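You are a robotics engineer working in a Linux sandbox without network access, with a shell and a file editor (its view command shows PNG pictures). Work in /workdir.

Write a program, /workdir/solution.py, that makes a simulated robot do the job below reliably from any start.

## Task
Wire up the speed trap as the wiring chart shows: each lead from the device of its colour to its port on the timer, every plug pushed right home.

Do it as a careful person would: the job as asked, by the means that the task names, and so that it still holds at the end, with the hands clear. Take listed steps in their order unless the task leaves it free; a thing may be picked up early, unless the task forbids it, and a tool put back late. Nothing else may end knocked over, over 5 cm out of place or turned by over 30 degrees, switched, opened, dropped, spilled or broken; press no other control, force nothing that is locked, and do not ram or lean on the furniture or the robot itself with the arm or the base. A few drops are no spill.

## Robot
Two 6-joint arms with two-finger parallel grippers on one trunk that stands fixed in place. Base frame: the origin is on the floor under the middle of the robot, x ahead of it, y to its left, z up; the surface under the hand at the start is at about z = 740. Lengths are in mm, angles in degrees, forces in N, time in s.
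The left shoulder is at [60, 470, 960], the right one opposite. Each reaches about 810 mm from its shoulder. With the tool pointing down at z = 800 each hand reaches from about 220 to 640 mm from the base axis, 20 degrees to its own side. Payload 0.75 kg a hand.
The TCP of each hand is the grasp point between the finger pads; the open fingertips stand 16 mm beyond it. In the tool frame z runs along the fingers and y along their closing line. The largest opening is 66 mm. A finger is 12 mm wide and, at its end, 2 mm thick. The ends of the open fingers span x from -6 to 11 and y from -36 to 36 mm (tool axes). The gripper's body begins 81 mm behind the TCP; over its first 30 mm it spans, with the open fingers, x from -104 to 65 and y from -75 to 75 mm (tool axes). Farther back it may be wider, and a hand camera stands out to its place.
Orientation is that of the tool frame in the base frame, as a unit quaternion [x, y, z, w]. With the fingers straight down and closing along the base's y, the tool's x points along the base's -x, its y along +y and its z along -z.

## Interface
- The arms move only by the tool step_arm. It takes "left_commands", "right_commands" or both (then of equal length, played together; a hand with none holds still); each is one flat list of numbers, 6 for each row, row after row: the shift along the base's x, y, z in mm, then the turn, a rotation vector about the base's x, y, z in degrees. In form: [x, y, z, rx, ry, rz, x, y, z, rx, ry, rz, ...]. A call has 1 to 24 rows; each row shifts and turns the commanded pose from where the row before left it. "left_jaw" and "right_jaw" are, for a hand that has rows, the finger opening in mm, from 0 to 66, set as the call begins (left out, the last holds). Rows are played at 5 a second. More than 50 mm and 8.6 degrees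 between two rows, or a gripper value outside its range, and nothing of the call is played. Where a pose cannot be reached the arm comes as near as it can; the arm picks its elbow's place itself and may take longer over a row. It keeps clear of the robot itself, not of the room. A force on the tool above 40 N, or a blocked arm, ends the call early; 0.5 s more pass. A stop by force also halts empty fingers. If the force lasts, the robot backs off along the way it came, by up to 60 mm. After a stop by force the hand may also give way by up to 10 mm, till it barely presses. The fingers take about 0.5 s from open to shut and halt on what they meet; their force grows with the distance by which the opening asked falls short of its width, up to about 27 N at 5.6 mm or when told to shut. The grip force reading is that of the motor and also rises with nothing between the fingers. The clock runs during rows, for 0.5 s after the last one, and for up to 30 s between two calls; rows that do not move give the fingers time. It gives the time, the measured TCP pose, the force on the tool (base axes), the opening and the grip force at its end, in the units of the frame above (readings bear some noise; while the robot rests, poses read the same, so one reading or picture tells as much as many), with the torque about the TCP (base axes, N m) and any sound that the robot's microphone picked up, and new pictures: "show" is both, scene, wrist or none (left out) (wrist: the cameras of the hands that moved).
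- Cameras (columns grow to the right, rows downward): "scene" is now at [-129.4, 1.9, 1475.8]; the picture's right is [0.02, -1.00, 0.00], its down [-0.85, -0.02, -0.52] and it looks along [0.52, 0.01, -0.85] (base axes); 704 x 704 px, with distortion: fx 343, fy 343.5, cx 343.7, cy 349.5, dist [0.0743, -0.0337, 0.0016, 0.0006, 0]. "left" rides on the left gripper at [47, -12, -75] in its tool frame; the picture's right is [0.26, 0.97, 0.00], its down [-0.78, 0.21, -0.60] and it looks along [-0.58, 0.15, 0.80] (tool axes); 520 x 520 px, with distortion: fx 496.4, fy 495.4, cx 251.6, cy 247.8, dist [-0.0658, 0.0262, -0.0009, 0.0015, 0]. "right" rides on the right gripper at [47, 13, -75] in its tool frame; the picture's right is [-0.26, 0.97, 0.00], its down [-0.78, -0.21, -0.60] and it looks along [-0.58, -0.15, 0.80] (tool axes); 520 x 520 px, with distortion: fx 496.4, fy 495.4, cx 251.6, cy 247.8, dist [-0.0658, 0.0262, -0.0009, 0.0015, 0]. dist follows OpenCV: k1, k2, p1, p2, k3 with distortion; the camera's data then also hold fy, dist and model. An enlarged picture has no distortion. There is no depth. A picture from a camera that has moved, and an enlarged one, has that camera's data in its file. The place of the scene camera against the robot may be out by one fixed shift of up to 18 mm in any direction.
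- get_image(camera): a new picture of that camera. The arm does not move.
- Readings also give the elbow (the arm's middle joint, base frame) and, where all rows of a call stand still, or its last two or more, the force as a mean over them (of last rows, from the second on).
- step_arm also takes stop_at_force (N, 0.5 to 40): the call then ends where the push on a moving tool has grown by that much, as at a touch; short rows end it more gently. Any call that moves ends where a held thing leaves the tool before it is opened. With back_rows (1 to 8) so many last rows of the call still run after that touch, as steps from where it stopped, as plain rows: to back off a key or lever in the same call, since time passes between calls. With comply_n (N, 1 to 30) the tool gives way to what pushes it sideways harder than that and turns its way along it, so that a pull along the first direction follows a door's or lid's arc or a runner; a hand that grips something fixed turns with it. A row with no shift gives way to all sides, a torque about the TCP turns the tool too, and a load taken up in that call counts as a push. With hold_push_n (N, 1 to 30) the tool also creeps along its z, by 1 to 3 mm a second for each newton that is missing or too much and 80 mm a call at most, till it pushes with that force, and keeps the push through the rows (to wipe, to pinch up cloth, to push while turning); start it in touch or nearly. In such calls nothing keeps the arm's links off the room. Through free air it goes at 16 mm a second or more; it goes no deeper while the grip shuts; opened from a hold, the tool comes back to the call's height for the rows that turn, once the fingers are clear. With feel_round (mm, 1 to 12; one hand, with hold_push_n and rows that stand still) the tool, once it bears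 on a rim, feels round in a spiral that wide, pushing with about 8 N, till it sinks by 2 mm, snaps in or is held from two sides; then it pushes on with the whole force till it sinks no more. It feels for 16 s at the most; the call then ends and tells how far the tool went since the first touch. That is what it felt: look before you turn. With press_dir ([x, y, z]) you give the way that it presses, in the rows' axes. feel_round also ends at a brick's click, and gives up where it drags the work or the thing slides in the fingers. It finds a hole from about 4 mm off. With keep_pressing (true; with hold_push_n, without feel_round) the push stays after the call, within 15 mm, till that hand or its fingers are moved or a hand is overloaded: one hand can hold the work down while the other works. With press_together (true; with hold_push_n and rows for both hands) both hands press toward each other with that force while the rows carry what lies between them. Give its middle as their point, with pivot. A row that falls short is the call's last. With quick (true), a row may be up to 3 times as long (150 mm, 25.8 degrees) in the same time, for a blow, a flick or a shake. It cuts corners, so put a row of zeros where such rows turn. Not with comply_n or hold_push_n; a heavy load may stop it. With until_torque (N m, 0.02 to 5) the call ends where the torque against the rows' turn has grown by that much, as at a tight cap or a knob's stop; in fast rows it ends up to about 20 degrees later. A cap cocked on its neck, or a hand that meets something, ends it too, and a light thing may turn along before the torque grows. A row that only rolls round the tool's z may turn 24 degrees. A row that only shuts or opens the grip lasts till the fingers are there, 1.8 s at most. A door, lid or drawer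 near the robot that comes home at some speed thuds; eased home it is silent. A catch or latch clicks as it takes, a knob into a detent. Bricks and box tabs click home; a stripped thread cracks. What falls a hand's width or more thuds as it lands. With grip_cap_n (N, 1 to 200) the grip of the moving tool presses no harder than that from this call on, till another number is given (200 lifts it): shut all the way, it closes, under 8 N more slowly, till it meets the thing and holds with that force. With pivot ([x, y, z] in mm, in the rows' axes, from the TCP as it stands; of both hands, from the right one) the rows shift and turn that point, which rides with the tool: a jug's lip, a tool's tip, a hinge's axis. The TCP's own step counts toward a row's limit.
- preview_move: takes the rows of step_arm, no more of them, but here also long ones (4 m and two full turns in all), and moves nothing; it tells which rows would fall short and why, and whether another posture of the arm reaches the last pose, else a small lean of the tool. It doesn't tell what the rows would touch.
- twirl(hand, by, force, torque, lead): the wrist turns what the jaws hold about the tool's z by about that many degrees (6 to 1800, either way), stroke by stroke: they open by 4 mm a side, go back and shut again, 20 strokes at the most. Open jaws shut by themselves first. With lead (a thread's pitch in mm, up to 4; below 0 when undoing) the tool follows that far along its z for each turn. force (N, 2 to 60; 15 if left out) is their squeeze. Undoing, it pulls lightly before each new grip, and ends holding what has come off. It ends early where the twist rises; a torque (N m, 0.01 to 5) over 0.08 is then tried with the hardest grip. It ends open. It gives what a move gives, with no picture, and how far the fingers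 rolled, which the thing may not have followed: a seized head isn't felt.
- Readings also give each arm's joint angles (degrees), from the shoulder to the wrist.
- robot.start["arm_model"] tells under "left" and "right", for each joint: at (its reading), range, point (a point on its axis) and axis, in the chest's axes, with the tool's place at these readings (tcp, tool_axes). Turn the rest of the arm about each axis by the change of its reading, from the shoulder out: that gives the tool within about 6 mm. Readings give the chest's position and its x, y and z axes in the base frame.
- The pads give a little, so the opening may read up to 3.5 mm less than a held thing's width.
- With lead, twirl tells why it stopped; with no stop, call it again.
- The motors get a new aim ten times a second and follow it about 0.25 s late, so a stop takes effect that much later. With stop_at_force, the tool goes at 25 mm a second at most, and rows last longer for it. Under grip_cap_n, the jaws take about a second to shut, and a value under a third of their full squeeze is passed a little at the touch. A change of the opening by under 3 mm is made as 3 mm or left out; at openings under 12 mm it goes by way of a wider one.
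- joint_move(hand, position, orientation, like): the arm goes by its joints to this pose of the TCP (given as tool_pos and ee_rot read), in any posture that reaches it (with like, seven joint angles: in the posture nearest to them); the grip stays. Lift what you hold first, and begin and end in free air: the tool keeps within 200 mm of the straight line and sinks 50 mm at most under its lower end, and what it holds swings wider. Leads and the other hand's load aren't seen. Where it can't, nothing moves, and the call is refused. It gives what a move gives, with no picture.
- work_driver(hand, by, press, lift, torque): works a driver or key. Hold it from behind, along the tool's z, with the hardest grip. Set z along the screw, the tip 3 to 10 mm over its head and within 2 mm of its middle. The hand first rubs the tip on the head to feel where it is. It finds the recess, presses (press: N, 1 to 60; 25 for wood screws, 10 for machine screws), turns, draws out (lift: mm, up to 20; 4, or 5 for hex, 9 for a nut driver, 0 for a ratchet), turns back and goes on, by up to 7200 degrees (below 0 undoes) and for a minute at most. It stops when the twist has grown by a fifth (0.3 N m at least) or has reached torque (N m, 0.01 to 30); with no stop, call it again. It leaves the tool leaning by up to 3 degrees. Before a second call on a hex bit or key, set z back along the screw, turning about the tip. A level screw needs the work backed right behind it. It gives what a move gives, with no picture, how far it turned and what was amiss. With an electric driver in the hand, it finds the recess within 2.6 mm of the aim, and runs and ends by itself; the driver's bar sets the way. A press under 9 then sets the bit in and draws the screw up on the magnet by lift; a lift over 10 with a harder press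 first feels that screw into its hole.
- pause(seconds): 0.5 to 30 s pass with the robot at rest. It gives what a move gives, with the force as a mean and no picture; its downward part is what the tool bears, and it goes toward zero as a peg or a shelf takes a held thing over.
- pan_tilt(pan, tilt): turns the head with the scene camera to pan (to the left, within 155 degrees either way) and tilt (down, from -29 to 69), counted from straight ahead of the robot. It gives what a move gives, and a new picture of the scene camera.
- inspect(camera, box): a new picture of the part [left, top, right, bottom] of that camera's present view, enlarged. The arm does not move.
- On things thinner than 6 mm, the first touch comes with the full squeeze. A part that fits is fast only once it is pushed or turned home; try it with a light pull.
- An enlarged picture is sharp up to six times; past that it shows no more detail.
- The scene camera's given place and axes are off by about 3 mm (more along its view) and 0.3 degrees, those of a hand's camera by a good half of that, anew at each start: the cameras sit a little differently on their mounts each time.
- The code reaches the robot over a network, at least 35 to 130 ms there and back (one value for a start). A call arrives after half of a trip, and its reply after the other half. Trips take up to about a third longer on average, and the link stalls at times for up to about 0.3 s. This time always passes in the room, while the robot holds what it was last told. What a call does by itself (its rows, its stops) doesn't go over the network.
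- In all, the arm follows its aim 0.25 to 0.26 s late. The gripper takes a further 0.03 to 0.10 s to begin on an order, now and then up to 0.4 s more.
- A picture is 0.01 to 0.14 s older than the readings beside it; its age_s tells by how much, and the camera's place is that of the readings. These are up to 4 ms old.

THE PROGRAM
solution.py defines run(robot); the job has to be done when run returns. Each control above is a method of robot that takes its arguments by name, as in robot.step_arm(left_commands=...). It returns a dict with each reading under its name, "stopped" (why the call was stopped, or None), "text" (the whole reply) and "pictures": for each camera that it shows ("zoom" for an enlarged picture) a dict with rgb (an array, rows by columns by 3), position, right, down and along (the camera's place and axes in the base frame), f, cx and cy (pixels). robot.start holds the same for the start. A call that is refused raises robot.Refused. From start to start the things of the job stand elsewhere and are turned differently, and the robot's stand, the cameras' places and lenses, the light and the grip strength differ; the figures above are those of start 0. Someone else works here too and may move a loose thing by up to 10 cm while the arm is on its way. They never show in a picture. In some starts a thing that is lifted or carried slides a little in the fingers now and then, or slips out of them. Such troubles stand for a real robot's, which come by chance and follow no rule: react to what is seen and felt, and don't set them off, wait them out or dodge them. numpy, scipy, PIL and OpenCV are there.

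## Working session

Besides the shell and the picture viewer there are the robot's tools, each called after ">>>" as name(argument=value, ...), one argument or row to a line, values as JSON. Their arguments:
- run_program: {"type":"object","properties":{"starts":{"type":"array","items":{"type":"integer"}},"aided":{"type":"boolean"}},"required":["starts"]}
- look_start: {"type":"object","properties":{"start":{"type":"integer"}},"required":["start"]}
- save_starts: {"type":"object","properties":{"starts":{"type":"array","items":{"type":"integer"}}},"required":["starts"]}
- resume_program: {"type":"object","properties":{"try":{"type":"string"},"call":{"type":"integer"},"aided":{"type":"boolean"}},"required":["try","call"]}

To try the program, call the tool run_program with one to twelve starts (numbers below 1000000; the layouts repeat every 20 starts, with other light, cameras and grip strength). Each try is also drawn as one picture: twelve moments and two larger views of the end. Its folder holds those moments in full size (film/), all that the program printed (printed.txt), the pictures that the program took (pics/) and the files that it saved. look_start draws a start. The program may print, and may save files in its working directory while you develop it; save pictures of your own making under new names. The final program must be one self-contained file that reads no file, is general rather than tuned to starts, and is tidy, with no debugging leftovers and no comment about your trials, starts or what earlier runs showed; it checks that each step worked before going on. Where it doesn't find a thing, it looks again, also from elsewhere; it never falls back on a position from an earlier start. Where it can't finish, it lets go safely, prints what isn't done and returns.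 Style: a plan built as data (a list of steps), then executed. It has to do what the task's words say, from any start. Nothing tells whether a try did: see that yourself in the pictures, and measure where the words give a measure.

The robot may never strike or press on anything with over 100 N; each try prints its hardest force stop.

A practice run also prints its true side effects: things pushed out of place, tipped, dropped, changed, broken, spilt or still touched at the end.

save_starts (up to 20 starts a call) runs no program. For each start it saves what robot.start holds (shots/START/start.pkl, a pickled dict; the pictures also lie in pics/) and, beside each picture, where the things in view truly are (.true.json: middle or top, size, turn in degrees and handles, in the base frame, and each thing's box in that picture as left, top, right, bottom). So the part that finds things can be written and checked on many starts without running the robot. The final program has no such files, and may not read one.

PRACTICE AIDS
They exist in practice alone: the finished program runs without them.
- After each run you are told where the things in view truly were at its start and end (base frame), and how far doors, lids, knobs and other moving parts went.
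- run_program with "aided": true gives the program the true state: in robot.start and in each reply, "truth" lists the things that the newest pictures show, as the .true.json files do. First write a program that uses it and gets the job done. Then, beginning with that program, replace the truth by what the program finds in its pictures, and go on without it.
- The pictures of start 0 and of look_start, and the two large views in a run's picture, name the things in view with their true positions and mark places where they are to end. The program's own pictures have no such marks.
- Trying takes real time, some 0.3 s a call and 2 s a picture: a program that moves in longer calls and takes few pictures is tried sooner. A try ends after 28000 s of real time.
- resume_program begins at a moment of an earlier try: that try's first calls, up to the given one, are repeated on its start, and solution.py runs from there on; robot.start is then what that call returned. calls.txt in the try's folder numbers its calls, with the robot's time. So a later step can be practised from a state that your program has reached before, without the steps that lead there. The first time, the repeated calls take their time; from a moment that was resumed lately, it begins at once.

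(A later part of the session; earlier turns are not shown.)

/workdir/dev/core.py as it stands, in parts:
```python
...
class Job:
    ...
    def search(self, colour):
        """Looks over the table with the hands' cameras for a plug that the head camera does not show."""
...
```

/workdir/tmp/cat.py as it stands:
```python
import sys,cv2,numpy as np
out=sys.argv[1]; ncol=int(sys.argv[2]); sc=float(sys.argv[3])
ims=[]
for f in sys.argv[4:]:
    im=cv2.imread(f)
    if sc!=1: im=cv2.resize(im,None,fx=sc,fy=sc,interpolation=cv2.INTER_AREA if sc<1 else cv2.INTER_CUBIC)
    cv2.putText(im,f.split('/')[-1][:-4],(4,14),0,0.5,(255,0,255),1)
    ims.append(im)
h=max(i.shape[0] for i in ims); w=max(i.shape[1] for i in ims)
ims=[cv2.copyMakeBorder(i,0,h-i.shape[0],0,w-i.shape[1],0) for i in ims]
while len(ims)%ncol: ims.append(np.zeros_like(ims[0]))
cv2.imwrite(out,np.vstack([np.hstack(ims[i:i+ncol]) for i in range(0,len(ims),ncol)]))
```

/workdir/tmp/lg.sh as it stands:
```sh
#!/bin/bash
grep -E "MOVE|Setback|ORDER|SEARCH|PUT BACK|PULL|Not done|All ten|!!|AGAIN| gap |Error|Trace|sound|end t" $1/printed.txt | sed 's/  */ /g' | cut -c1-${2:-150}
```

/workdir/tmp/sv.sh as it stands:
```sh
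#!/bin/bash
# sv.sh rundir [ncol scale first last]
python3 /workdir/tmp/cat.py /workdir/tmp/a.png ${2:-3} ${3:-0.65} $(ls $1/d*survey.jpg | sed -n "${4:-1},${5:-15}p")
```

```bash
cd /workdir && tmp/sv.sh runs/026_start1 3 0.5 1 12; for s in 3 8 10; do echo == $s; tmp/lg.sh runs/026_start$s 140; done
```

```text
== 3
 16.9 MOVE unhook blue timer OUT right tilt 18 roll 0.0 (-26 -171 -0) grip 18/-0 (6.5, 6.5) cost 0.1 burden 0.1 to (-50 -73 27)
 45.3 ORDER ['timer DC IN', 'POWER', 'START', 'timer START', 'timer OUT', 'DISPLAY', 'FINISH', 'timer FINISH', 'RESET', 'timer RESET'] {('gr
 45.3 MOVE plug white timer DC IN left tilt 18 roll 0 (-88 128 24) grip 18/0 (6.5, 6.5) cost 0.0 burden 0.0 
 96.9 !! stopped left stopped in row 5 (left hand): the arm was blocked; the commanded pose [-4.4 3.7 0.4]
 106.1 MOVE plug white POWER left tilt 12 roll 0 (-126 168 -146) grip 13/0 (6.5, 2.8) cost 9.6 burden 0.1 
Setback in 'plug the white lead into POWER': the white plug points another way than it seemed
 125.2 MOVE plug white POWER left tilt 12 roll 0 (-102 184 34) grip 20/-0 (6.5, 6.5) cost 1.0 burden 11.3 
 180.9 MOVE relay green START right tilt 18 roll 0.0 (-77 -62 18) grip 18/0 (6.5, 6.5) cost 0.5 burden 0.0 to (-94 -52 0)
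 209.4 MOVE plug green START left tilt 18 roll 0 (-94 -45 11) grip 18/-0 (6.5, 6.5) cost 0.0 burden 0.0 
 281.3 MOVE shift red timer FINISH left tilt 18 roll 0.0 (-87 34 6) grip 18/-0 (6.5, 6.5) cost 0.0 burden 0.0 to (-94 20 0)
 308.2 MOVE plug green timer START left tilt 25 roll 0 (-80 -127 -55) grip 18/-0 (6.5, 6.5) cost 0.0 burden 0.0 
 403.3 MOVE plug blue timer OUT right tilt 25 roll 0 (-51 -74 21) grip 18/0 (6.5, 6.5) cost 0.0 burden 0.0 
 515.0 !! stopped right stopped in row 6 (right hand): the arm was blocked; the commanded pose [-4.2 -6.4 -3.1]
 524.3 MOVE relay blue DISPLAY right tilt 18 roll 0.0 (-36 -219 -27) grip 18/0 (6.5, 6.5) cost 0.0 burden 18.8 drag (-58 -184 -15)
 549.8 MOVE plug blue DISPLAY right tilt 18 roll 0 (-56 -185 -25) grip 18/0 (6.5, 6.5) cost 0.0 burden 0.0 
 604.0 MOVE plug red FINISH right tilt 18 roll 0 (-82 -11 6) grip 18/-0 (6.5, 6.5) cost 0.0 burden 0.0 
 661.6 MOVE plug red timer FINISH right tilt 18 roll 0 (-92 32 43) grip 18/0 (6.5, 6.5) cost 0.0 burden 1.9 
 718.6 MOVE plug yellow RESET left tilt 18 roll 0 (-41 238 1) grip 18/-0 (6.5, 6.5) cost 0.0 burden 0.0 
 784.6 MOVE relay yellow timer RESET left tilt 18 roll 0.0 (-36 192 9) grip 23/0 (6.5, 6.5) cost 5.4 burden 60.3 drag (-88 188 0)
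 807.6 MOVE plug yellow timer RESET left tilt 18 roll 0 (-87 180 -1) grip 18/-0 (6.5, 6.5) cost 0.0 burden 0.0 
 853.8 !! stopped left stopped in row 5 (left hand): the arm was blocked; the commanded pose [-0.6 -0.2 0.7]
All ten plugs are home.
 end t=863
== 8
 17.4 MOVE unhook white timer DC IN left tilt 18 roll 0.0 (-107 107 16) grip 18/0 (6.5, 6.5) cost 0.0 burden 0.0 to (-107 50 -11)
 46.7 ORDER ['FINISH', 'timer FINISH', 'timer DC IN', 'RESET', 'POWER', 'timer RESET', 'START', 'timer START', 'DISPLAY', 'timer OUT'] {('re
 46.7 MOVE relay red FINISH left tilt 18 roll 0.0 (-53 5 -19) grip 18/0 (6.5, 6.5) cost 0.0 burden 0.0 to (-70 3 15)
 77.3 MOVE shift green timer START right tilt 18 roll 0.0 (-104 -99 21) grip 18/-0 (6.5, 6.5) cost 0.0 burden 0.0 to (-190 -171 -30)
 109.4 MOVE shift green START right tilt 18 roll 0.0 (-152 -74 5) grip 18/0 (6.5, 6.5) cost 0.0 burden 0.0 to (-112 -51 0)
 140.1 MOVE plug red FINISH right tilt 25 roll 0 (-68 -8 -4) grip 18/-0 (6.5, 6.5) cost 0.0 burden 0.0 
 204.0 MOVE plug red timer FINISH left tilt 25 roll -10 (-37 51 -1) grip 18/0 (6.5, 6.5) cost 0.0 burden 0.0 
 259.8 !! stopped left stopped in row 5 (left hand): the arm was blocked; the commanded pose [-4. 5.7 -1.5]
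 279.0 gap d019 1.9 timer FINISH [[0.68 0.84 0. ]]
 279.0 PUSH AGAIN (18, np.float64(1.9274815906185068))
 301.5 gap d020 0.3 timer FINISH [[0.68 0.88 0. ]]
 305.2 MOVE plug white timer DC IN left tilt 18 roll 0 (-108 20 -16) grip 18/0 (6.5, 6.5) cost 0.0 burden 0.0 
 365.2 MOVE shift yellow timer RESET left tilt 18 roll 0.0 (-70 208 -2) grip 18/0 (6.5, 6.5) cost 0.0 burden 0.0 to (-46 183 0)
 393.0 MOVE plug yellow RESET left tilt 18 roll 0 (-67 254 -3) grip 18/0 (6.5, 6.5) cost 0.0 burden 0.0 
 450.6 MOVE relay white POWER left tilt 18 roll 0.0 (-93 170 24) grip 34/0 (6.5, 6.5) cost 6.2 burden 51.6 drag (-88 135 0)
 478.4 MOVE plug white POWER left tilt 12 roll 0 (-83 158 22) grip 18/0 (6.5, 6.5) cost 0.0 burden 13.6 
 537.0 MOVE plug yellow timer RESET left tilt 18 roll 0 (-41 181 5) grip 18/-0 (6.5, 6.5) cost 0.0 burden 9.7 
 614.9 MOVE plug green START left tilt 18 roll 0 (-112 -52 -3) grip 18/-0 (6.5, 6.5) cost 0.0 burden 0.0 
 677.5 MOVE plug green timer START left tilt 18 roll 0 (-223 -151 -97) grip 13/-0 (3.8, 6.5) cost 9.9 burden 0.5 
 731.6 !! stopped left stopped in row 5 (left hand): the arm was blocked; the commanded pose [-3.6 4.3 -0.1]
 741.8 MOVE plug blue DISPLAY right tilt 18 roll 0 (-59 -223 30) grip 18/-0 (6.5, 6.5) cost 0.3 burden 6.4 
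 796.5 MOVE relay blue timer OUT right tilt 18 roll 0.0 (-81 -183 26) grip 18/-0 (6.5, 6.5) cost 0.0 burden 0.0 to (-70 -195 0)
 821.3 MOVE plug blue timer OUT right tilt 25 roll 0 (-65 -182 16) grip 18/0 (6.5, 6.5) cost 0.0 burden 0.0 
 903.3 gap d069 -0.3 timer OUT [[0.41 0.61 0. ]]
All ten plugs are home.
 end t=910
== 10
 17.1 MOVE unhook red FINISH right tilt 18 roll 0.0 (-78 -48 11) grip 18/0 (6.5, 6.5) cost 0.0 burden 0.0 to (-86 -128 -19)
 47.2 ORDER ['timer DC IN', 'RESET', 'POWER', 'START', 'timer START', 'DISPLAY', 'timer OUT', 'FINISH', 'timer FINISH', 'timer RESET'] {('gr
 47.2 MOVE plug white timer DC IN left tilt 18 roll 0 (-85 112 3) grip 18/0 (6.5, 6.5) cost 0.0 burden 0.0 
 124.6 MOVE shift yellow timer RESET left tilt 18 roll 0.0 (-46 214 -11) grip 7/-0 (5, 6.5) cost 6.3 burden 0.1 to (-46 189 -15)
 153.4 MOVE plug yellow RESET left tilt 12 roll 0 (-36 259 -11) grip 18/0 (6.5, 6.5) cost 0.0 burden 0.0 
 212.4 MOVE relay white POWER left tilt 18 roll 0.0 (-78 172 18) grip 23/0 (5, 6.5) cost 5.3 burden 53.5 drag (-76 141 0)
 241.4 MOVE plug white POWER left tilt 12 roll 0 (-70 152 13) grip 18/0 (6.5, 6.5) cost 0.2 burden 2.0 
 301.8 MOVE plug green START left tilt 25 roll 0 (-49 -118 -20) grip 18/0 (6.5, 6.5) cost 0.0 burden 0.0 
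 374.2 MOVE plug green timer START left tilt 32 roll 0 (-71 -163 -54) grip 18/-0 (6.5, 6.5) cost 0.0 burden 0.0 
 477.8 MOVE plug blue DISPLAY right tilt 18 roll 0 (-108 -209 15) grip 18/-0 (6.5, 6.5) cost 0.0 burden 0.0 
 536.0 MOVE plug blue timer OUT right tilt 25 roll 0 (-119 -162 19) grip 18/-0 (6.5, 6.5) cost 0.0 burden 0.0 
 597.8 MOVE plug red FINISH right tilt 18 roll 0 (-78 -111 -18) grip 18/-0 (6.5, 6.5) cost 0.0 burden 0.0 
 673.5 MOVE plug red timer FINISH right tilt 18 roll 0 (-65 -5 23) grip 18/-0 (6.5, 6.5) cost 0.0 burden 0.0 
 752.5 MOVE relay yellow timer RESET left tilt 18 roll 0.0 (-39 185 -4) grip 18/0 (6.5, 6.5) cost 0.0 burden 16.8 drag (-58 189 0)
 777.0 MOVE plug yellow timer RESET left tilt 18 roll 0 (-56 179 -3) grip 18/-0 (6.5, 6.5) cost 0.0 burden 0.0 
 858.4 gap d062 0.8 timer OUT [[0.57 0.62 0. ]]
 858.4 PUSH AGAIN (25, np.float64(0.8446195145796843))
 874.7 !! stopped left stopped in row 5 (left hand): the force on the tool passed its limit a [-1.1 -0.4 1.4]
 879.7 gap d063 1.5 timer OUT [[0.62 0.64 0. ]]
 879.7 PULL OUT (25, np.float64(1.4892654313741323))
 891.3 PUT BACK
 904.6 MOVE plug blue timer OUT right tilt 25 roll 0 (-99 -10 56) grip 18/-0 (6.5, 6.5) cost 0.0 burden 0.0 to (-94 -27 15)
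All ten plugs are home.
 end t=990
```

View /workdir/tmp/a.png

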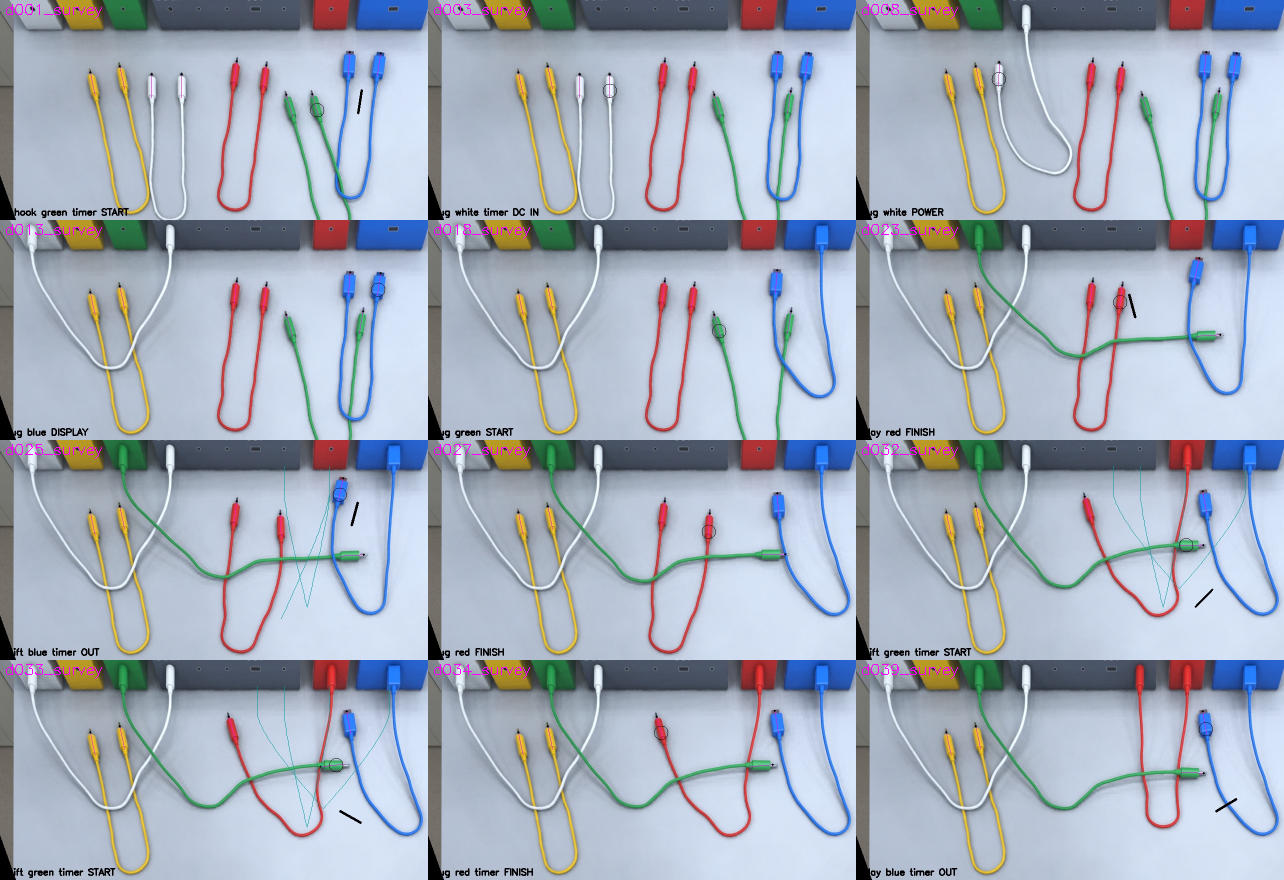

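```bash
cd /workdir && cat src/e_plug.py; grep -n "t=4[4-8][0-9]\| 4[4-8][0-9]\.[0-9] " runs/026_start1/calls.txt | cut -c1-110 | head -30; ls runs/026_start1/pics | grep png | tail -20
```

```text
# ---------------------------------------------------------------- the plugs

def rounded_part(*profile):
    angles = np.linspace(0, 2 * np.pi, 32, endpoint=False)
    return np.array([(x, radius * math.cos(a), radius * math.sin(a)) for x, radius in profile for a in angles])


def boxy_part(corner, *profile):
    angles = np.radians([a + quarter for quarter in (0, 90, 180, 270) for a in (1, 30, 60, 89)])
    cos, sin = np.cos(angles), np.sin(angles)
    return np.array([(x, np.sign(c) * (width - corner) + corner * c, np.sign(s) * (height - corner) + corner * s)
                     for x, width, height in profile for c, s in zip(cos, sin)])


# A plug is its relief, its body and its pin. Its x runs along the pin from the body's front.
RELIEF = rounded_part((-38, 2.8), (-28, 4.05))
ROUND_BODY = rounded_part((-28, 5.0), (-27.7, 5.7), (-27, 6.0), (0, 6.0))
SHAPES = {
    "jack": (RELIEF, ROUND_BODY, rounded_part((0, 1.68), (12, 1.68), (13.8, 0.95))),
    "barrel": (RELIEF, ROUND_BODY, rounded_part((0, 2.7), (7.6, 2.7), (9.5, 1.45))),
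    "flat": (RELIEF, boxy_part(1.4, (-28, 7.9, 4.7), (-26.6, 9, 5.8), (-1.4, 9, 5.8), (0, 7.9, 4.7)),
             boxy_part(0.05, (0, 6, 2.3), (6.9, 6, 2.3), (9.05, 5.3, 0.8))),
}
PIN = {kind: parts[2][:, 0].max() for kind, parts in SHAPES.items()}
THICKNESS = {kind: 2 * parts[1][:, 1].max() for kind, parts in SHAPES.items()}
AXIS_HEIGHT = 6.0


class Hull:
    """The outline of a convex part in a view."""

    def __init__(self, view, points):
        pixels = view.pixels(points)
        order = cv2.convexHull(pixels.astype(np.float32), returnPoints=False)[:, 0]
        self.points, self.pixels = points[order], pixels[order]
        sides = np.roll(self.pixels, -1, 0) - self.pixels
        self.lengths = np.linalg.norm(sides, axis=1)
        self.normals = sides[:, ::-1] * [1, -1] / np.maximum(self.lengths, 1e-9)[:, None]

    def clearance(self, pixels):
        return (pixels @ self.normals.T - (self.pixels * self.normals).sum(1)).max(1)

    def samples(self, spacing):
        ends = np.cumsum(self.lengths)
        along = np.arange(spacing / 2, ends[-1], spacing)
        side = np.searchsorted(ends, along)
        share = ((ends[side] - along) / self.lengths[side])[:, None]
        return share * self.points[side] + (1 - share) * np.roll(self.points, -1, 0)[side], self.normals[side]


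class Edges:
    """The edges that a view shows near the outline of a plug, measured across that outline in mm."""

    def __init__(self, view, colour, pose, reach, covers, wall=None):
        scale = view.pixels_per_mm(pose.p)
        hulls = [Hull(view, pose.place(part)) for part in SHAPES[KIND[colour]]]
        hiding = [Hull(view, cover) for cover in covers]
        found = []
        for part, hull in enumerate(hulls):
            points, normals = hull.samples((1.0, 1.0, 0.5)[part] * scale)
            pixels = view.pixels(points)
            free = view.shows(pixels, reach * scale)
            if wall is not None:
                free &= wall.local(points)[:, 0] < (-0.5 if part == 2 else 3.0)
            for other in hulls[:part] + hulls[part + 1:] + hiding:
                free &= other.clearance(pixels) > (1.0 if other in hiding else 0.4) * scale
            found.append((points[free], normals[free], np.full(free.sum(), part)))
        self.points, self.normals, self.parts = (np.concatenate(column) for column in zip(*found))
        pixels = view.pixels(self.points)
        local = pose.local(self.points)
        moved = [view.pixels((pose @ Pose(step[:3], turn(step[3:]))).place(local)) for step in 0.1 * np.eye(6)]
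        self.gains = np.stack([((other - pixels) * self.normals).sum(1) for other in moved], 1) / (0.1 * scale)
        self.blur = max(0.16, 0.45 / scale)
        self.step = self.blur / 2
        self.offsets = self.step * np.arange(-math.ceil(reach / self.step) - 5, math.ceil(reach / self.step) + 6)
        self.strength = np.zeros((len(pixels), len(self.offsets)))
        if len(pixels):
            self.measure(view, colour, pixels, scale)

    def measure(self, view, colour, pixels, scale):
        across = pixels[:, None] + self.normals[:, None] * self.offsets[:, None] * scale
        along = (self.normals[:, ::-1] * [1, -1])[:, None] * 0.25 * scale
        rgb = ndimage.gaussian_filter1d(sum(sampled(view.rgb, across + k * along) for k in (-1, 0, 1)) / 3, 1.2, axis=1)
        rise = np.linalg.norm(np.gradient(rgb, axis=1), axis=-1) / (rgb.mean(-1) + 40)
        crest = rise == ndimage.maximum_filter1d(rise, 3, axis=1)
        self.strength = crest * rise ** 2 / (rise ** 2 + 0.02 ** 2)
        before, after = np.roll(rise, 1, 1), np.roll(rise, -1, 1)
        self.places = self.offsets + crest * self.step * 0.5 * (after - before) / (2 * rise - before - after + 1e-9)
        own = colour_mask(rgb, colour)
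        inside, outside = np.roll(own, 4, 1), np.roll(own, -4, 1)
        likely = np.where(inside, np.where(outside & (colour != "white"), 0.5, 1.0), 0.25)
        self.strength *= np.where((self.parts < 2)[:, None], likely, 1.0)

    def scores(self, changes, spread):
        table = ndimage.gaussian_filter1d(self.strength, spread / self.step, axis=1, mode="constant")
        table = np.minimum(table * 2.5 * spread / self.step, 1.0)
        index = np.rint((changes @ self.gains.T - self.offsets[0]) / self.step).astype(int)
        return table[np.arange(len(table)), np.clip(index, 0, len(self.offsets) - 1)].sum(1)

    def matches(self, change, spread):
        """For each point of the outline, the offset of the edge that goes with it, and its support."""
        if not len(self.points):
            return np.zeros(0), np.zeros(0)
        weights = self.strength * np.exp(-0.5 * ((self.places - (self.gains @ change)[:, None]) / spread) ** 2)
        return (weights * self.places).sum(1) / (weights.sum(1) + 1e-9), weights.max(1)


@dataclass(eq=False)
class Plug:
    """A plug as seen: its pose, and for each view how well it shows relief, body and pin."""
    colour: str
    pose: Pose
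    support: np.ndarray

    @property
    def clearness(self):
        return float(self.support.mean(0) @ [0.2, 0.5, 0.3])

    @property
    def body_clearness(self):
        return float(self.support.mean(0) @ [0.3, 0.7, 0.0])


DRAWS = np.random.default_rng(0).normal(size=(2000, 6))
SWEEPS = np.kron(np.linspace(-3, 3, 31)[:, None], np.eye(6))


def likeliest_change(sets, doubt, done):
    change = np.zeros(6)
    for trials in (DRAWS, 0.4 * DRAWS[:500], SWEEPS, 0.2 * DRAWS[:500], SWEEPS):
        changes = change + doubt * np.r_[trials, np.zeros((1, 6))]
        merit = sum(edges.scores(changes, 0.6) for edges in sets) - 0.5 * (((changes + done) / doubt) ** 2).sum(1)
        change = changes[np.argmax(merit)]
    return change


def fit_plug(views, colour, guess, doubt, covers=(), wall=None):
    """The plug near a guessed pose, which is in doubt by so much along and about its own axes."""
    doubt = np.asarray(doubt, float)
    pose, done = guess, np.zeros(6)
    widest = min(2.2 * (doubt[:3].max() + 0.25 * doubt[4:].max()) + 1, 9)
    for reach in (widest, 4.0, 2.0, 1.0):
        sets = [Edges(view, colour, pose, reach, covers, wall) for view in views]
        change = likeliest_change(sets, doubt, done) if reach > 2 else np.zeros(6)
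        for width in (3, 2, 2, 1.4, 1.4, 1, 1)[0 if reach > 1 else 3:]:
            normal, pull = np.diag(doubt ** -2), -done / doubt ** 2
            for edges in sets:
                offsets, support = edges.matches(change, width * edges.blur)
                weighted = edges.gains.T * (support / (support + 0.3) / (3 * edges.blur) ** 2)
                normal, pull = normal + weighted @ edges.gains, pull + weighted @ offsets
            change = np.linalg.solve(normal, pull)
        pose, done = pose @ Pose(change[:3], turn(change[3:])), done + change
    matched = [(edges.matches(change, 1.5 * edges.blur)[1], edges.parts) for edges in sets]
    support = [[found[parts == k].sum() / max((parts == k).sum(), 6) for k in range(3)] for found, parts in matched]
    return Plug(colour, pose, np.array(support))


def find_plug(views, colour, guesses, doubt, covers=(), wall=None):
    """The clearest of the fits from several guesses."""
    fits = (fit_plug(views, colour, guess, doubt, covers, wall) for guess in guesses)
    return max(fits, key=lambda plug: plug.clearness)


280:280 440.8 s step_arm
281:281 441.8 s step_arm
282:282 443.4 s step_arm
283:283 446.1 s step_arm
284:284 449.1 s step_arm
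285:285 449.2 s inspect
286:286 449.3 s inspect
287:287 449.4 s inspect
288:288 458.4 s step_arm
289:289 458.5 s get_image
290:290 459.8 s step_arm
291:291 461.6 s step_arm
292:292 465.0 s step_arm
293:293 465.1 s inspect
294:294 465.2 s inspect
295:295 465.2 s inspect
296:296 473.8 s step_arm
297:297 473.9 s get_image
298:298 475.5 s step_arm
299:299 477.1 s step_arm
300:300 480.5 s step_arm
301:301 480.5 s inspect
302:302 480.6 s inspect
303:303 480.7 s inspect
304:304 488.5 s step_arm
305:305 488.6 s get_image
693_right.png
697_zoom.png
698_zoom.png
699_zoom.png
701_left.png
705_zoom.png
706_zoom.png
707_zoom.png
709_right.png
714_zoom.png
715_zoom.png
716_zoom.png
718_left.png
722_zoom.png
723_zoom.png
724_zoom.png
726_right.png
730_zoom.png
731_zoom.png
732_zoom.png
```

```bash
cd /workdir && ls runs/026_start1/pics | grep -E "^(29|30|31).*png"; ls runs/026_start18/pics | grep -E "^(1[2-4]).*(left|right).png";  grep -n "get_image" runs/026_start18/calls.txt | awk '$2>194 && $2<230'; P=runs/026_start1/pics; python3 tmp/cat.py tmp/a.png 2 1 $P/718_left.png $P/726_right.png
```

```text
292_right.png
293_zoom.png
297_right.png
298_zoom.png
318_right.png
319_zoom.png
123_left.png
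141_left.png
129:129 205.0 s get_image
137:137 222.2 s get_image
```

View /workdir/tmp/a.png

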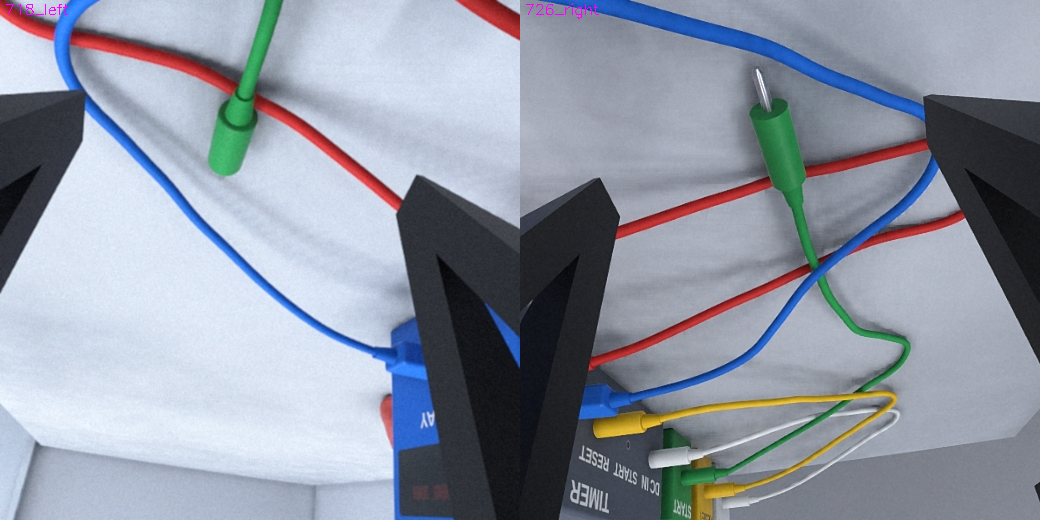

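```bash
cd /workdir && sed 's/  */ /g' runs/026_start10/printed.txt | awk '$1>=536 && $1<600 || $1>845' | cut -c1-230 | grep -v "approach\|learn"; python3 tmp/cat.py tmp/a.png 2 1 runs/026_start10/d06[23]_gap.jpg; for s in 1 3 8 10 17 18; do grep SURVEY runs/026_start$s/printed.txt | tail -1 | sed 's/  */ /g'; done
```

```text
 536.0 SURVEY d039 home 6 tDC IN:-0.6/0.80 POWER:-0.4/0.83 tSTART:-0.0/0.71 START:-0.3/0.51 RESET:-0.4/0.50 DISPLAY:0.2/0.52 | y0.72 b0.72 r0.66 r0.71
 536.0 MOVE plug blue timer OUT right tilt 25 roll 0 (-119 -162 19) grip 18/-0 (6.5, 6.5) cost 0.0 burden 0.0 
 543.5 hover d040 moved [-0.07 -0.52 0.17]
 549.9 down [-0.03 -0.63 -0.43 0.05 0.04 -0.33] [-0.3 -2.4 2.1]
 552.6 width 16.6
 563.6 measure d041 n 1 q [0.68, 0.64] sup [0.59 0.56 0.16 0.81 0.78 0.75] moved [ 1.52 -0.26 -2.14 0.45 0.41 0.63] tip [-17.33 1.3 -1.46] [0.45 0.42 1.19] anch [-0.15 -0.66 -0.16] [ 0.33 -0.05 0.39]
 566.8 measure d042 n 1 q [0.62, 0.63] sup [0.61 0.6 0.13 0.82 0.78 0.78] moved [ 0.09 -0.11 -0.03 -0.09 -0.06 0.01] tip [-10.98 0.5 0.36] [0.07 0.04 0.12] anch [-0.1 -0.7 -0.05] [ 0.42 -0.1 0.55]
 575.9 push 3 [1.12 1.34 0.08] [ 0.03 -0.13 0.6 ] [-3.1 0.4 4.3] 16.6
 577.8 push 6 [2.81 0.82 0.15] [-0.21 -0.74 0.74] [-3. 4.6 3.3] 16.6
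 579.5 push 8 [3.16 0.78 0.34] [-0.39 -0.44 1. ] [-13.1 -7.2 -0.7] 16.6
 581.4 push 11 [4.38 0.48 0.04] [-0.54 -0.43 1.11] [-11.6 -2.4 -1.6] 16.6
 583.4 push 14 [5. 0.59 0.07] [-0.43 -0.44 0.61] [-15.2 -1.1 -2.1] 16.6
 585.5 push 17 [5.68 0.7 0.02] [-0.3 -0.53 0.53] [-15.3 3.1 -1.6] 16.6
 587.1 push 19 [9.59 0.68 0.44] [-0.2 -0.85 0.92] [-16.8 0.8 -4.7] 16.6
 587.1 measure d043 n 1 q [] sup [0.63 0.66 0. 0.71 0.6 0. ] moved [ 0.11 -0.29 -1.03 -0.05 0.21 -0.08] tip [ 9.7 0.37 -0.63] [-0.25 -0.64 0.83] anch [-0.1 -0.7 -0.05] [ 0.42 -0.1 0.55]
 587.1 letgo [9.68 0.68 0.44] [-16.8 0.8 -4.7] 16.6
 597.8 SURVEY d044 home 7 tDC IN:-0.6/0.81 POWER:-0.4/0.83 tSTART:-0.5/0.70 START:-0.3/0.52 RESET:0.1/0.49 tOUT:0.3/0.62 DISPLAY:-0.4/0.53 | y0.71 r0.67 r0.71
 597.8 MOVE plug red FINISH right tilt 18 roll 0 (-78 -111 -18) grip 18/-0 (6.5, 6.5) cost 0.0 burden 0.0 
 853.2 SURVEY d061 home 9 tDC IN:-0.6/0.81 POWER:-0.4/0.80 tSTART:-0.0/0.73 START:-0.3/0.51 tRESET:-0.6/0.54 RESET:0.1/0.51 tOUT:1.5/0.61 DISPLAY:-0.4/0.54 tFINISH:-0.7/0.66 FINISH:-0.4/0.51 | 
 858.4 gap d062 0.8 timer OUT [[0.57 0.62 0. ]]
 858.4 PUSH AGAIN (25, np.float64(0.8446195145796843))
 868.1 push 6 [ 8.11 -0.4 -0.29] [ 0.27 -0.06 0.14] [-10.6 4.4 2. ] 5.5
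 871.0 push 12 [ 8.06 -0.32 -0.39] [ 0.69 -0.66 -0.23] [-17.7 5. 0.3] 5.2
 873.2 push 16 [ 8.29 -0.57 0.07] [ 1.03 -0.75 -0.71] [-20.9 3.6 2.8] 5.2
 874.7 !! stopped left stopped in row 5 (left hand): the force on the tool passed its limit a [-1.1 -0.4 1.4]
 874.7 letgo [ 7.99 -3.19 -2.04] [-1.1 -0.4 1.4] 5.5
 879.7 gap d063 1.5 timer OUT [[0.62 0.64 0. ]]
 879.7 PULL OUT (25, np.float64(1.4892654313741323))
 891.3 pulled [-24.87 1.36 -5.51] [ 4.9 -6.7 -2.6]
 891.3 PUT BACK
 898.6 down [0.77 2.05 0.07 0.34 0.04 0.34] [-2. 3.7 1.4]
 904.6 SURVEY d064 home 9 tDC IN:-0.6/0.81 POWER:-0.4/0.80 tSTART:-0.5/0.72 START:-0.3/0.52 tRESET:-0.6/0.56 RESET:0.2/0.49 DISPLAY:-0.5/0.53 tFINISH:-0.6/0.69 FINISH:-0.4/0.51 | b0.74
 904.6 MOVE plug blue timer OUT right tilt 25 roll 0 (-99 -10 56) grip 18/-0 (6.5, 6.5) cost 0.0 burden 0.0 to (-94 -27 15)
 910.8 hover d065 moved [-0.04 -0.96 0.78]
 917.5 down [-0.38 -0.56 0.19 -0.1 0.1 0.07] [-3.2 -2.7 2. ]
 920.3 width 16.6
 931.4 measure d066 n 1 q [0.68, 0.62] sup [0.63 0.62 0.54 0.72 0.83 0.52] moved [ 1.75 -0.08 -1.47 0.34 -0.05 0.4 ] tip [-16.28 1.56 -1.58] [ 0.55 -0.35 1.04] anch [-0.09 -0.43 -0.1 ] [ 0.44 -0. 0.37]
 934.5 measure d067 n 1 q [0.62, 0.59] sup [0.63 0.63 0.28 0.76 0.79 0.58] moved [0.1 0.31 0.11 0.15 0.01 0.03] tip [-12.25 0.11 0.78] [ 0.34 -0.03 0.13] anch [ 0.02 -0.11 0.05] [ 0.6 -0.17 0.75]
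 943.6 push 3 [ 0.94 1.61 -1.12] [-0.16 -0.12 0.65] [-4.5 1.6 4.2] 16.6
 945.5 push 6 [ 0.96 1.69 -1.23] [-0.3 -0.35 0.75] [-5.1 4.1 2.9] 16.6
 947.1 push 8 [ 2.8 0.27 -1.08] [-0.41 -0.56 0.98] [-1.3 9.9 2. ] 16.6
 949.2 push 11 [ 2.81 0.37 -0.9 ] [-0.62 -0.37 1.03] [-14.1 -4.1 -5.5] 16.6
 954.5 measure d068 n 1 q [0.66, 0.6] sup [0.63 0.66 0.5 0.79 0.85 0.6 ] moved [-0.04 -0.11 0.85 -0.35 -1.96 0.14] tip [-18.78 -0.02 -0.68] [-0.41 -1.79 0.22] anch [-0. -0.24 0.03] [ 0.44 -0.42 1.02]
 958.6 measure d069 n 1 q [0.62, 0.6] sup [0.64 0.8 0.81 0.81 0.8 0.62] moved [-0.27 0.17 0.11 -0.37 -0.4 0.38] tip [-11.04 0.58 1.94] [ 0.02 -0.68 0.89] anch [-0.05 -0.28 -0.05] [ 0.35 -0.4 0.91]
 967.8 push 3 [ 0.67 1.66 -0.9 ] [-0.13 -0.07 0.35] [-0.9 4.6 6.1] 16.6
 969.6 push 6 [ 2.36 0.83 -0.77] [-0.36 -0.51 0.66] [-4.4 1.8 2.4] 16.6
 971.3 push 8 [ 2.37 0.79 -0.59] [-0.63 -0.47 1.1 ] [-4.9 2.8 -1.4] 16.6
 973.1 push 11 [ 4.07 0.68 -0.55] [-0.38 -0.53 0.65] [-6.6 5.9 0.9] 16.6
 975.2 push 14 [ 4.36 0.77 -0.48] [-0.56 -0.48 0.99] [-15.6 -1.4 -3.5] 16.6
 977.0 push 17 [ 4.63 0.91 -0.48] [-0.66 -0.46 1.02] [-19. -3.7 -5.1] 16.6
 978.7 push 19 [ 9.23 0.54 -0.16] [ 0.08 -0.97 0.58] [-10.5 10.9 -4. ] 16.6
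 978.7 measure d070 n 21 q [] sup [0.51 0.35 0. 0.85 0.75 0. ] moved [ 0.07 0.6 1.74 0.12 -1.07 0.46] tip [9.3 1.21 1.75] [ 0.2 -2.04 1.04] anch [-0.05 -0.28 -0.05] [ 0.35 -0.4 0.91]
 978.7 letgo [ 9.34 0.54 -0.16] [-10.5 10.9 -4. ] 16.6
 990.0 SURVEY d071 home 10 tDC IN:-0.6/0.80 POWER:-0.4/0.80 tSTART:-0.5/0.74 START:-0.3/0.52 tRESET:-0.6/0.54 RESET:-0.4/0.52 tOUT:-0.2/0.64 DISPLAY:-0.4/0.53 tFINISH:-0.5/0.69 FINISH:-0.4/0.51 | 
 990.0 WITHDRAW
All ten plugs are home.
 end t=990
1082.8 SURVEY d078 home 9 tDC IN:-0.4/0.76 POWER:-0.3/0.80 START:0.0/0.49 tRESET:0.0/0.77 RESET:-0.2/0.47 tOUT:-0.0/0.61 DISPLAY:-0.2/0.53 tFINISH:-0.3/0.77 FINISH:-0.0/0.46 | g0.54
 863.0 SURVEY d066 home 10 tDC IN:-0.2/0.84 POWER:-0.3/0.87 tSTART:-0.4/0.82 START:-0.3/0.55 tRESET:-0.6/0.76 RESET:-0.3/0.52 tOUT:0.1/0.70 DISPLAY:-0.5/0.56 tFINISH:-0.5/0.78 FINISH:-0.4/0.52 | 
 898.2 SURVEY d068 home 9 tDC IN:-0.5/0.83 POWER:0.1/0.84 tSTART:-0.5/0.80 START:-0.3/0.51 tRESET:-0.5/0.81 RESET:-0.3/0.56 tOUT:1.0/0.58 DISPLAY:-0.3/0.55 tFINISH:-0.2/0.81 FINISH:-0.2/0.49 | 
 990.0 SURVEY d071 home 10 tDC IN:-0.6/0.80 POWER:-0.4/0.80 tSTART:-0.5/0.74 START:-0.3/0.52 tRESET:-0.6/0.54 RESET:-0.4/0.52 tOUT:-0.2/0.64 DISPLAY:-0.4/0.53 tFINISH:-0.5/0.69 FINISH:-0.4/0.51 | 
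4505.5 SURVEY d307 home 9 tDC IN:-0.4/0.86 POWER:-0.3/0.83 tSTART:-0.5/0.84 START:-0.4/0.54 tRESET:-0.1/0.77 RESET:-0.3/0.55 DISPLAY:-0.0/0.59 tFINISH:-0.0/0.83 FINISH:-0.1/0.54 | b0.64
1693.3 SURVEY d120 home 10 tDC IN:-0.5/0.79 POWER:-0.2/0.81 tSTART:-0.4/0.77 START:0.4/0.47 tRESET:-0.5/0.79 RESET:-0.3/0.49 tOUT:-0.1/0.55 DISPLAY:-0.3/0.54 tFINISH:-0.3/0.77 FINISH:-0.3/0.44 | 
```

View /workdir/tmp/a.png

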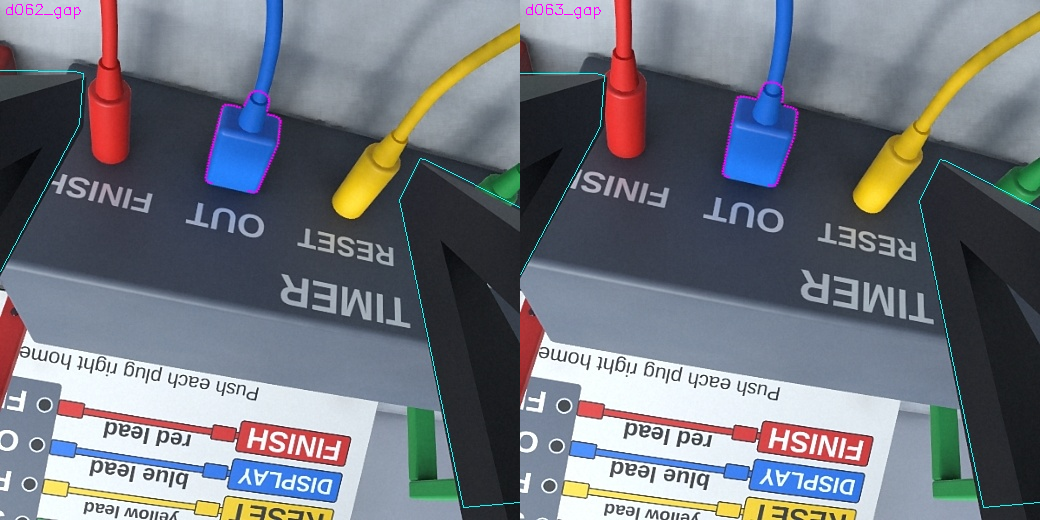

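```bash
cd /workdir && cat > tmp/fin.py <<'E'
import re,glob,sys,numpy as np
from collections import defaultdict
pin=dict(white=9.5,blue=9.05,red=13.8,green=13.8,yellow=13.8)
rows=defaultdict(list)
for f in sorted(glob.glob(sys.argv[1]+'_start*/printed.txt')):
    L=[re.sub(' +',' ',l) for l in open(f)]; cur=None
    for i,l in enumerate(L):
        m=re.search(r'MOVE plug (\w+) ([A-Za-z ]+?) (left|right) tilt',l)
        if m: cur=m
        if 'letgo' in l and cur and 'PUSH AGAIN' not in ''.join(L[i-6:i]):
            prev=L[i-1]; name=cur[2].replace('timer ','t')
            gaps=[g[1] for l2 in L[i:] if 'SURVEY' in l2 for g in [re.search(r'(?:^| )'+name+r':(\S+)/',l2.replace('tDC IN','tDC_IN').replace('tDC_IN','tDC IN'))] if g and g[1]!='None']
            gaps=np.array(gaps[:8],float)
            tip=float(re.search(r'letgo \[ ?(\S+)',l)[1])-pin[cur[1]]
            force=[re.search(r'push (\d+)',x)[1] for x in L[i-4:i] if re.search(r'push (\d+)',x)][-1]
            rows[cur[1]].append('%s%.1f@%s(%s)'%('m' if 'measure' in prev else 'B',tip,force,'%.1f..%.1f'%(gaps.min(),gaps.max()) if len(gaps) else ''))
            cur=None
for k,v in rows.items(): print(k,' '.join(v))
E
python3 tmp/fin.py 'runs/02[56]'
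```

```text
white m0.4@19(-0.6..-0.1) m0.4@19(-0.4..-0.4) m0.8@19(-0.5..-0.4) m-0.1@19(-0.5..-0.4) m1.6@19(-0.6..-0.6) m0.4@19(-0.4..-0.3) m0.7@19(-0.5..-0.4) m-0.3@19(-0.4..-0.2) B0.2@27(-0.6..-0.4) m-0.2@19(-0.5..0.0) m1.2@19(-0.6..-0.5) m0.9@19(-0.6..-0.5) m0.8@19(-0.5..-0.4) m-0.2@19(-0.5..-0.4) m0.8@19(-0.5..-0.4) m0.8@19(-0.4..-0.3) m1.7@19(-0.5..-0.5) m1.0@19(-0.5..-0.5) m-1.1@27(-0.5..-0.5) m0.6@19(-0.4..-0.3) m0.7@19(-0.5..-0.5) m0.8@19(-0.5..0.1) m0.7@19(-0.8..-0.6) m1.1@19(-0.4..-0.4) m0.7@19(-0.6..-0.4) m0.5@19(-0.5..0.1) m1.3@19(-0.3..-0.2) m0.6@17(-0.5..-0.4) B-0.1@24(-0.6..0.1) m0.5@19(-0.3..-0.3) m0.8@19(-0.6..-0.5) m0.3@19(-0.4..0.1)
yellow m1.1@19(-0.4..0.1) m1.9@19(-0.5..-0.5) m0.7@19(-0.3..0.3) m1.3@19(-0.6..-0.5) m1.0@19(-0.4..0.1) m1.4@19(-0.6..-0.6) m1.2@19(-0.3..0.3) m1.5@19(-0.5..-0.0) m0.1@21(-0.3..0.2) m0.1@19(-0.6..-0.6) m1.4@19(-0.6..-0.4) m1.7@19(-0.4..0.1) m1.3@19(-0.5..0.1) m0.7@19(-0.4..-0.3) m1.3@19(-0.6..-0.0) m1.0@19(-0.4..0.2) m1.9@19(-0.5..-0.5) m0.8@19(-0.4..-0.3) m0.8@19(-0.3..0.2) m-0.1@19(-0.6..-0.1) m0.4@19(-0.3..-0.2) m0.8@19(-0.5..-0.5) m1.0@19(-0.4..0.1) m0.8@19(-0.6..-0.6) m1.7@19(-0.5..-0.1) m1.1@19(-0.4..0.2) m1.7@17(-0.5..-0.5) m1.1@19(-0.3..-0.3) m0.2@19(-0.4..0.1) B1.0@21(-0.6..-0.6) m0.4@19(-0.4..-0.3) m1.3@19(-0.6..-0.1)
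green m0.9@19(-0.4..0.1) m1.5@19(-0.5..-0.0) m0.5@19(-0.4..0.3) m1.0@19(-0.5..0.1) m1.8@19(-0.4..-0.3) m1.0@19(-0.5..0.0) m1.6@19(-0.4..0.2) m1.6@19(-0.4..0.1) m0.3@19(-0.4..0.1) m0.0@21(-0.4..0.1) m1.0@19(-0.5..-0.4) m1.2@19(-0.5..0.0) m1.2@19(-0.4..0.1) m0.9@19(-0.4..-0.4) m0.7@19(-0.4..-0.3) B6.8@17(-0.4..4.0) m1.0@19(-0.4..-0.4) m1.5@19(-0.5..-0.5) m0.1@19(-0.3..0.1) m-0.2@19(-0.5..-0.5) m0.7@19(-0.4..0.3) m1.4@19(-0.5..-0.3) m1.1@19(-0.5..-0.0) m1.4@19(-0.4..0.1) m1.6@19(-0.5..-0.4) m1.2@19(-0.3..0.4) m1.9@19(-0.4..-0.3) m0.4@19(-0.4..0.2) m-0.2@19(-0.6..-0.5) m0.6@19(-0.3..-0.3) B-1.0@24(-0.5..-0.5)
blue m-0.3@19(-0.4..0.3) B0.3@19(-0.7..-0.1) m0.8@19(-0.2..-0.2) m1.2@19(0.4..0.4) m1.1@19(-0.4..-0.4) m0.4@19(-0.3..-0.2) m0.9@19(-0.3..0.2) m1.2@19(0.2..0.2) m0.5@19(-0.5..0.1) B-1.0@27(-0.5..-0.4) m1.0@19(-0.5..0.0) m1.3@19(-0.3..-0.3) B0.7@19(0.0..0.0) m0.8@19(0.0..0.3) B0.3@19(0.0..0.0) m0.9@19(-0.4..0.1) B0.5@19(0.4..0.4) m1.9@19(-0.3..-0.3) B0.7@19(-0.5..-0.5) m0.3@19(-0.3..0.6) m0.1@19(-0.7..-0.0) m0.8@19(-0.5..0.2) m0.6@19(-0.4..1.5) m0.3@19(-0.2..-0.2) m1.7@19(-0.5..0.2) m1.8@19(-0.4..0.4) m0.7@21(-0.1..-0.1) B0.0@19(-0.5..0.1) m0.6@19(-0.5..-0.4) m1.2@19(-0.3..0.4) m1.8@17(1.0..1.0)
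red m1.3@19(-0.4..0.2) m1.6@19(-0.6..-0.6) m0.3@19(-0.3..-0.1) m0.6@19(-0.3..0.3) m1.4@19(-0.4..-0.3) B1.0@19(-0.1..-0.0) m1.1@19(-0.4..0.2) m0.9@19(-0.4..0.1) m1.4@19(-0.4..-0.4) m1.4@19(-0.5..0.4) B0.8@19(0.0..0.1) m2.0@19(0.0..0.0) m1.4@19(-0.4..-0.3) m1.4@19(-0.4..0.1) m1.0@19(-0.3..0.3) m2.4@19(-0.4..0.1) m1.6@19(-0.3..0.1) m1.7@19(-0.5..0.1) m2.0@19(-0.3..-0.2) B-1.1@19(1.1..2.1) m0.5@21(-0.2..0.5) m0.8@21(-0.4..0.3) m0.6@19(-0.5..-0.4) m1.2@19(-0.7..-0.2) B1.0@19(-0.4..0.3) m1.3@19(-0.5..-0.0) m2.2@19(-0.3..0.6) m1.7@17(-0.2..-0.1) m1.4@19(-0.4..-0.4) m1.5@19(-0.5..-0.5) m2.7@19(-0.2..0.4) B-1.1@19(-0.2..1.3)
```

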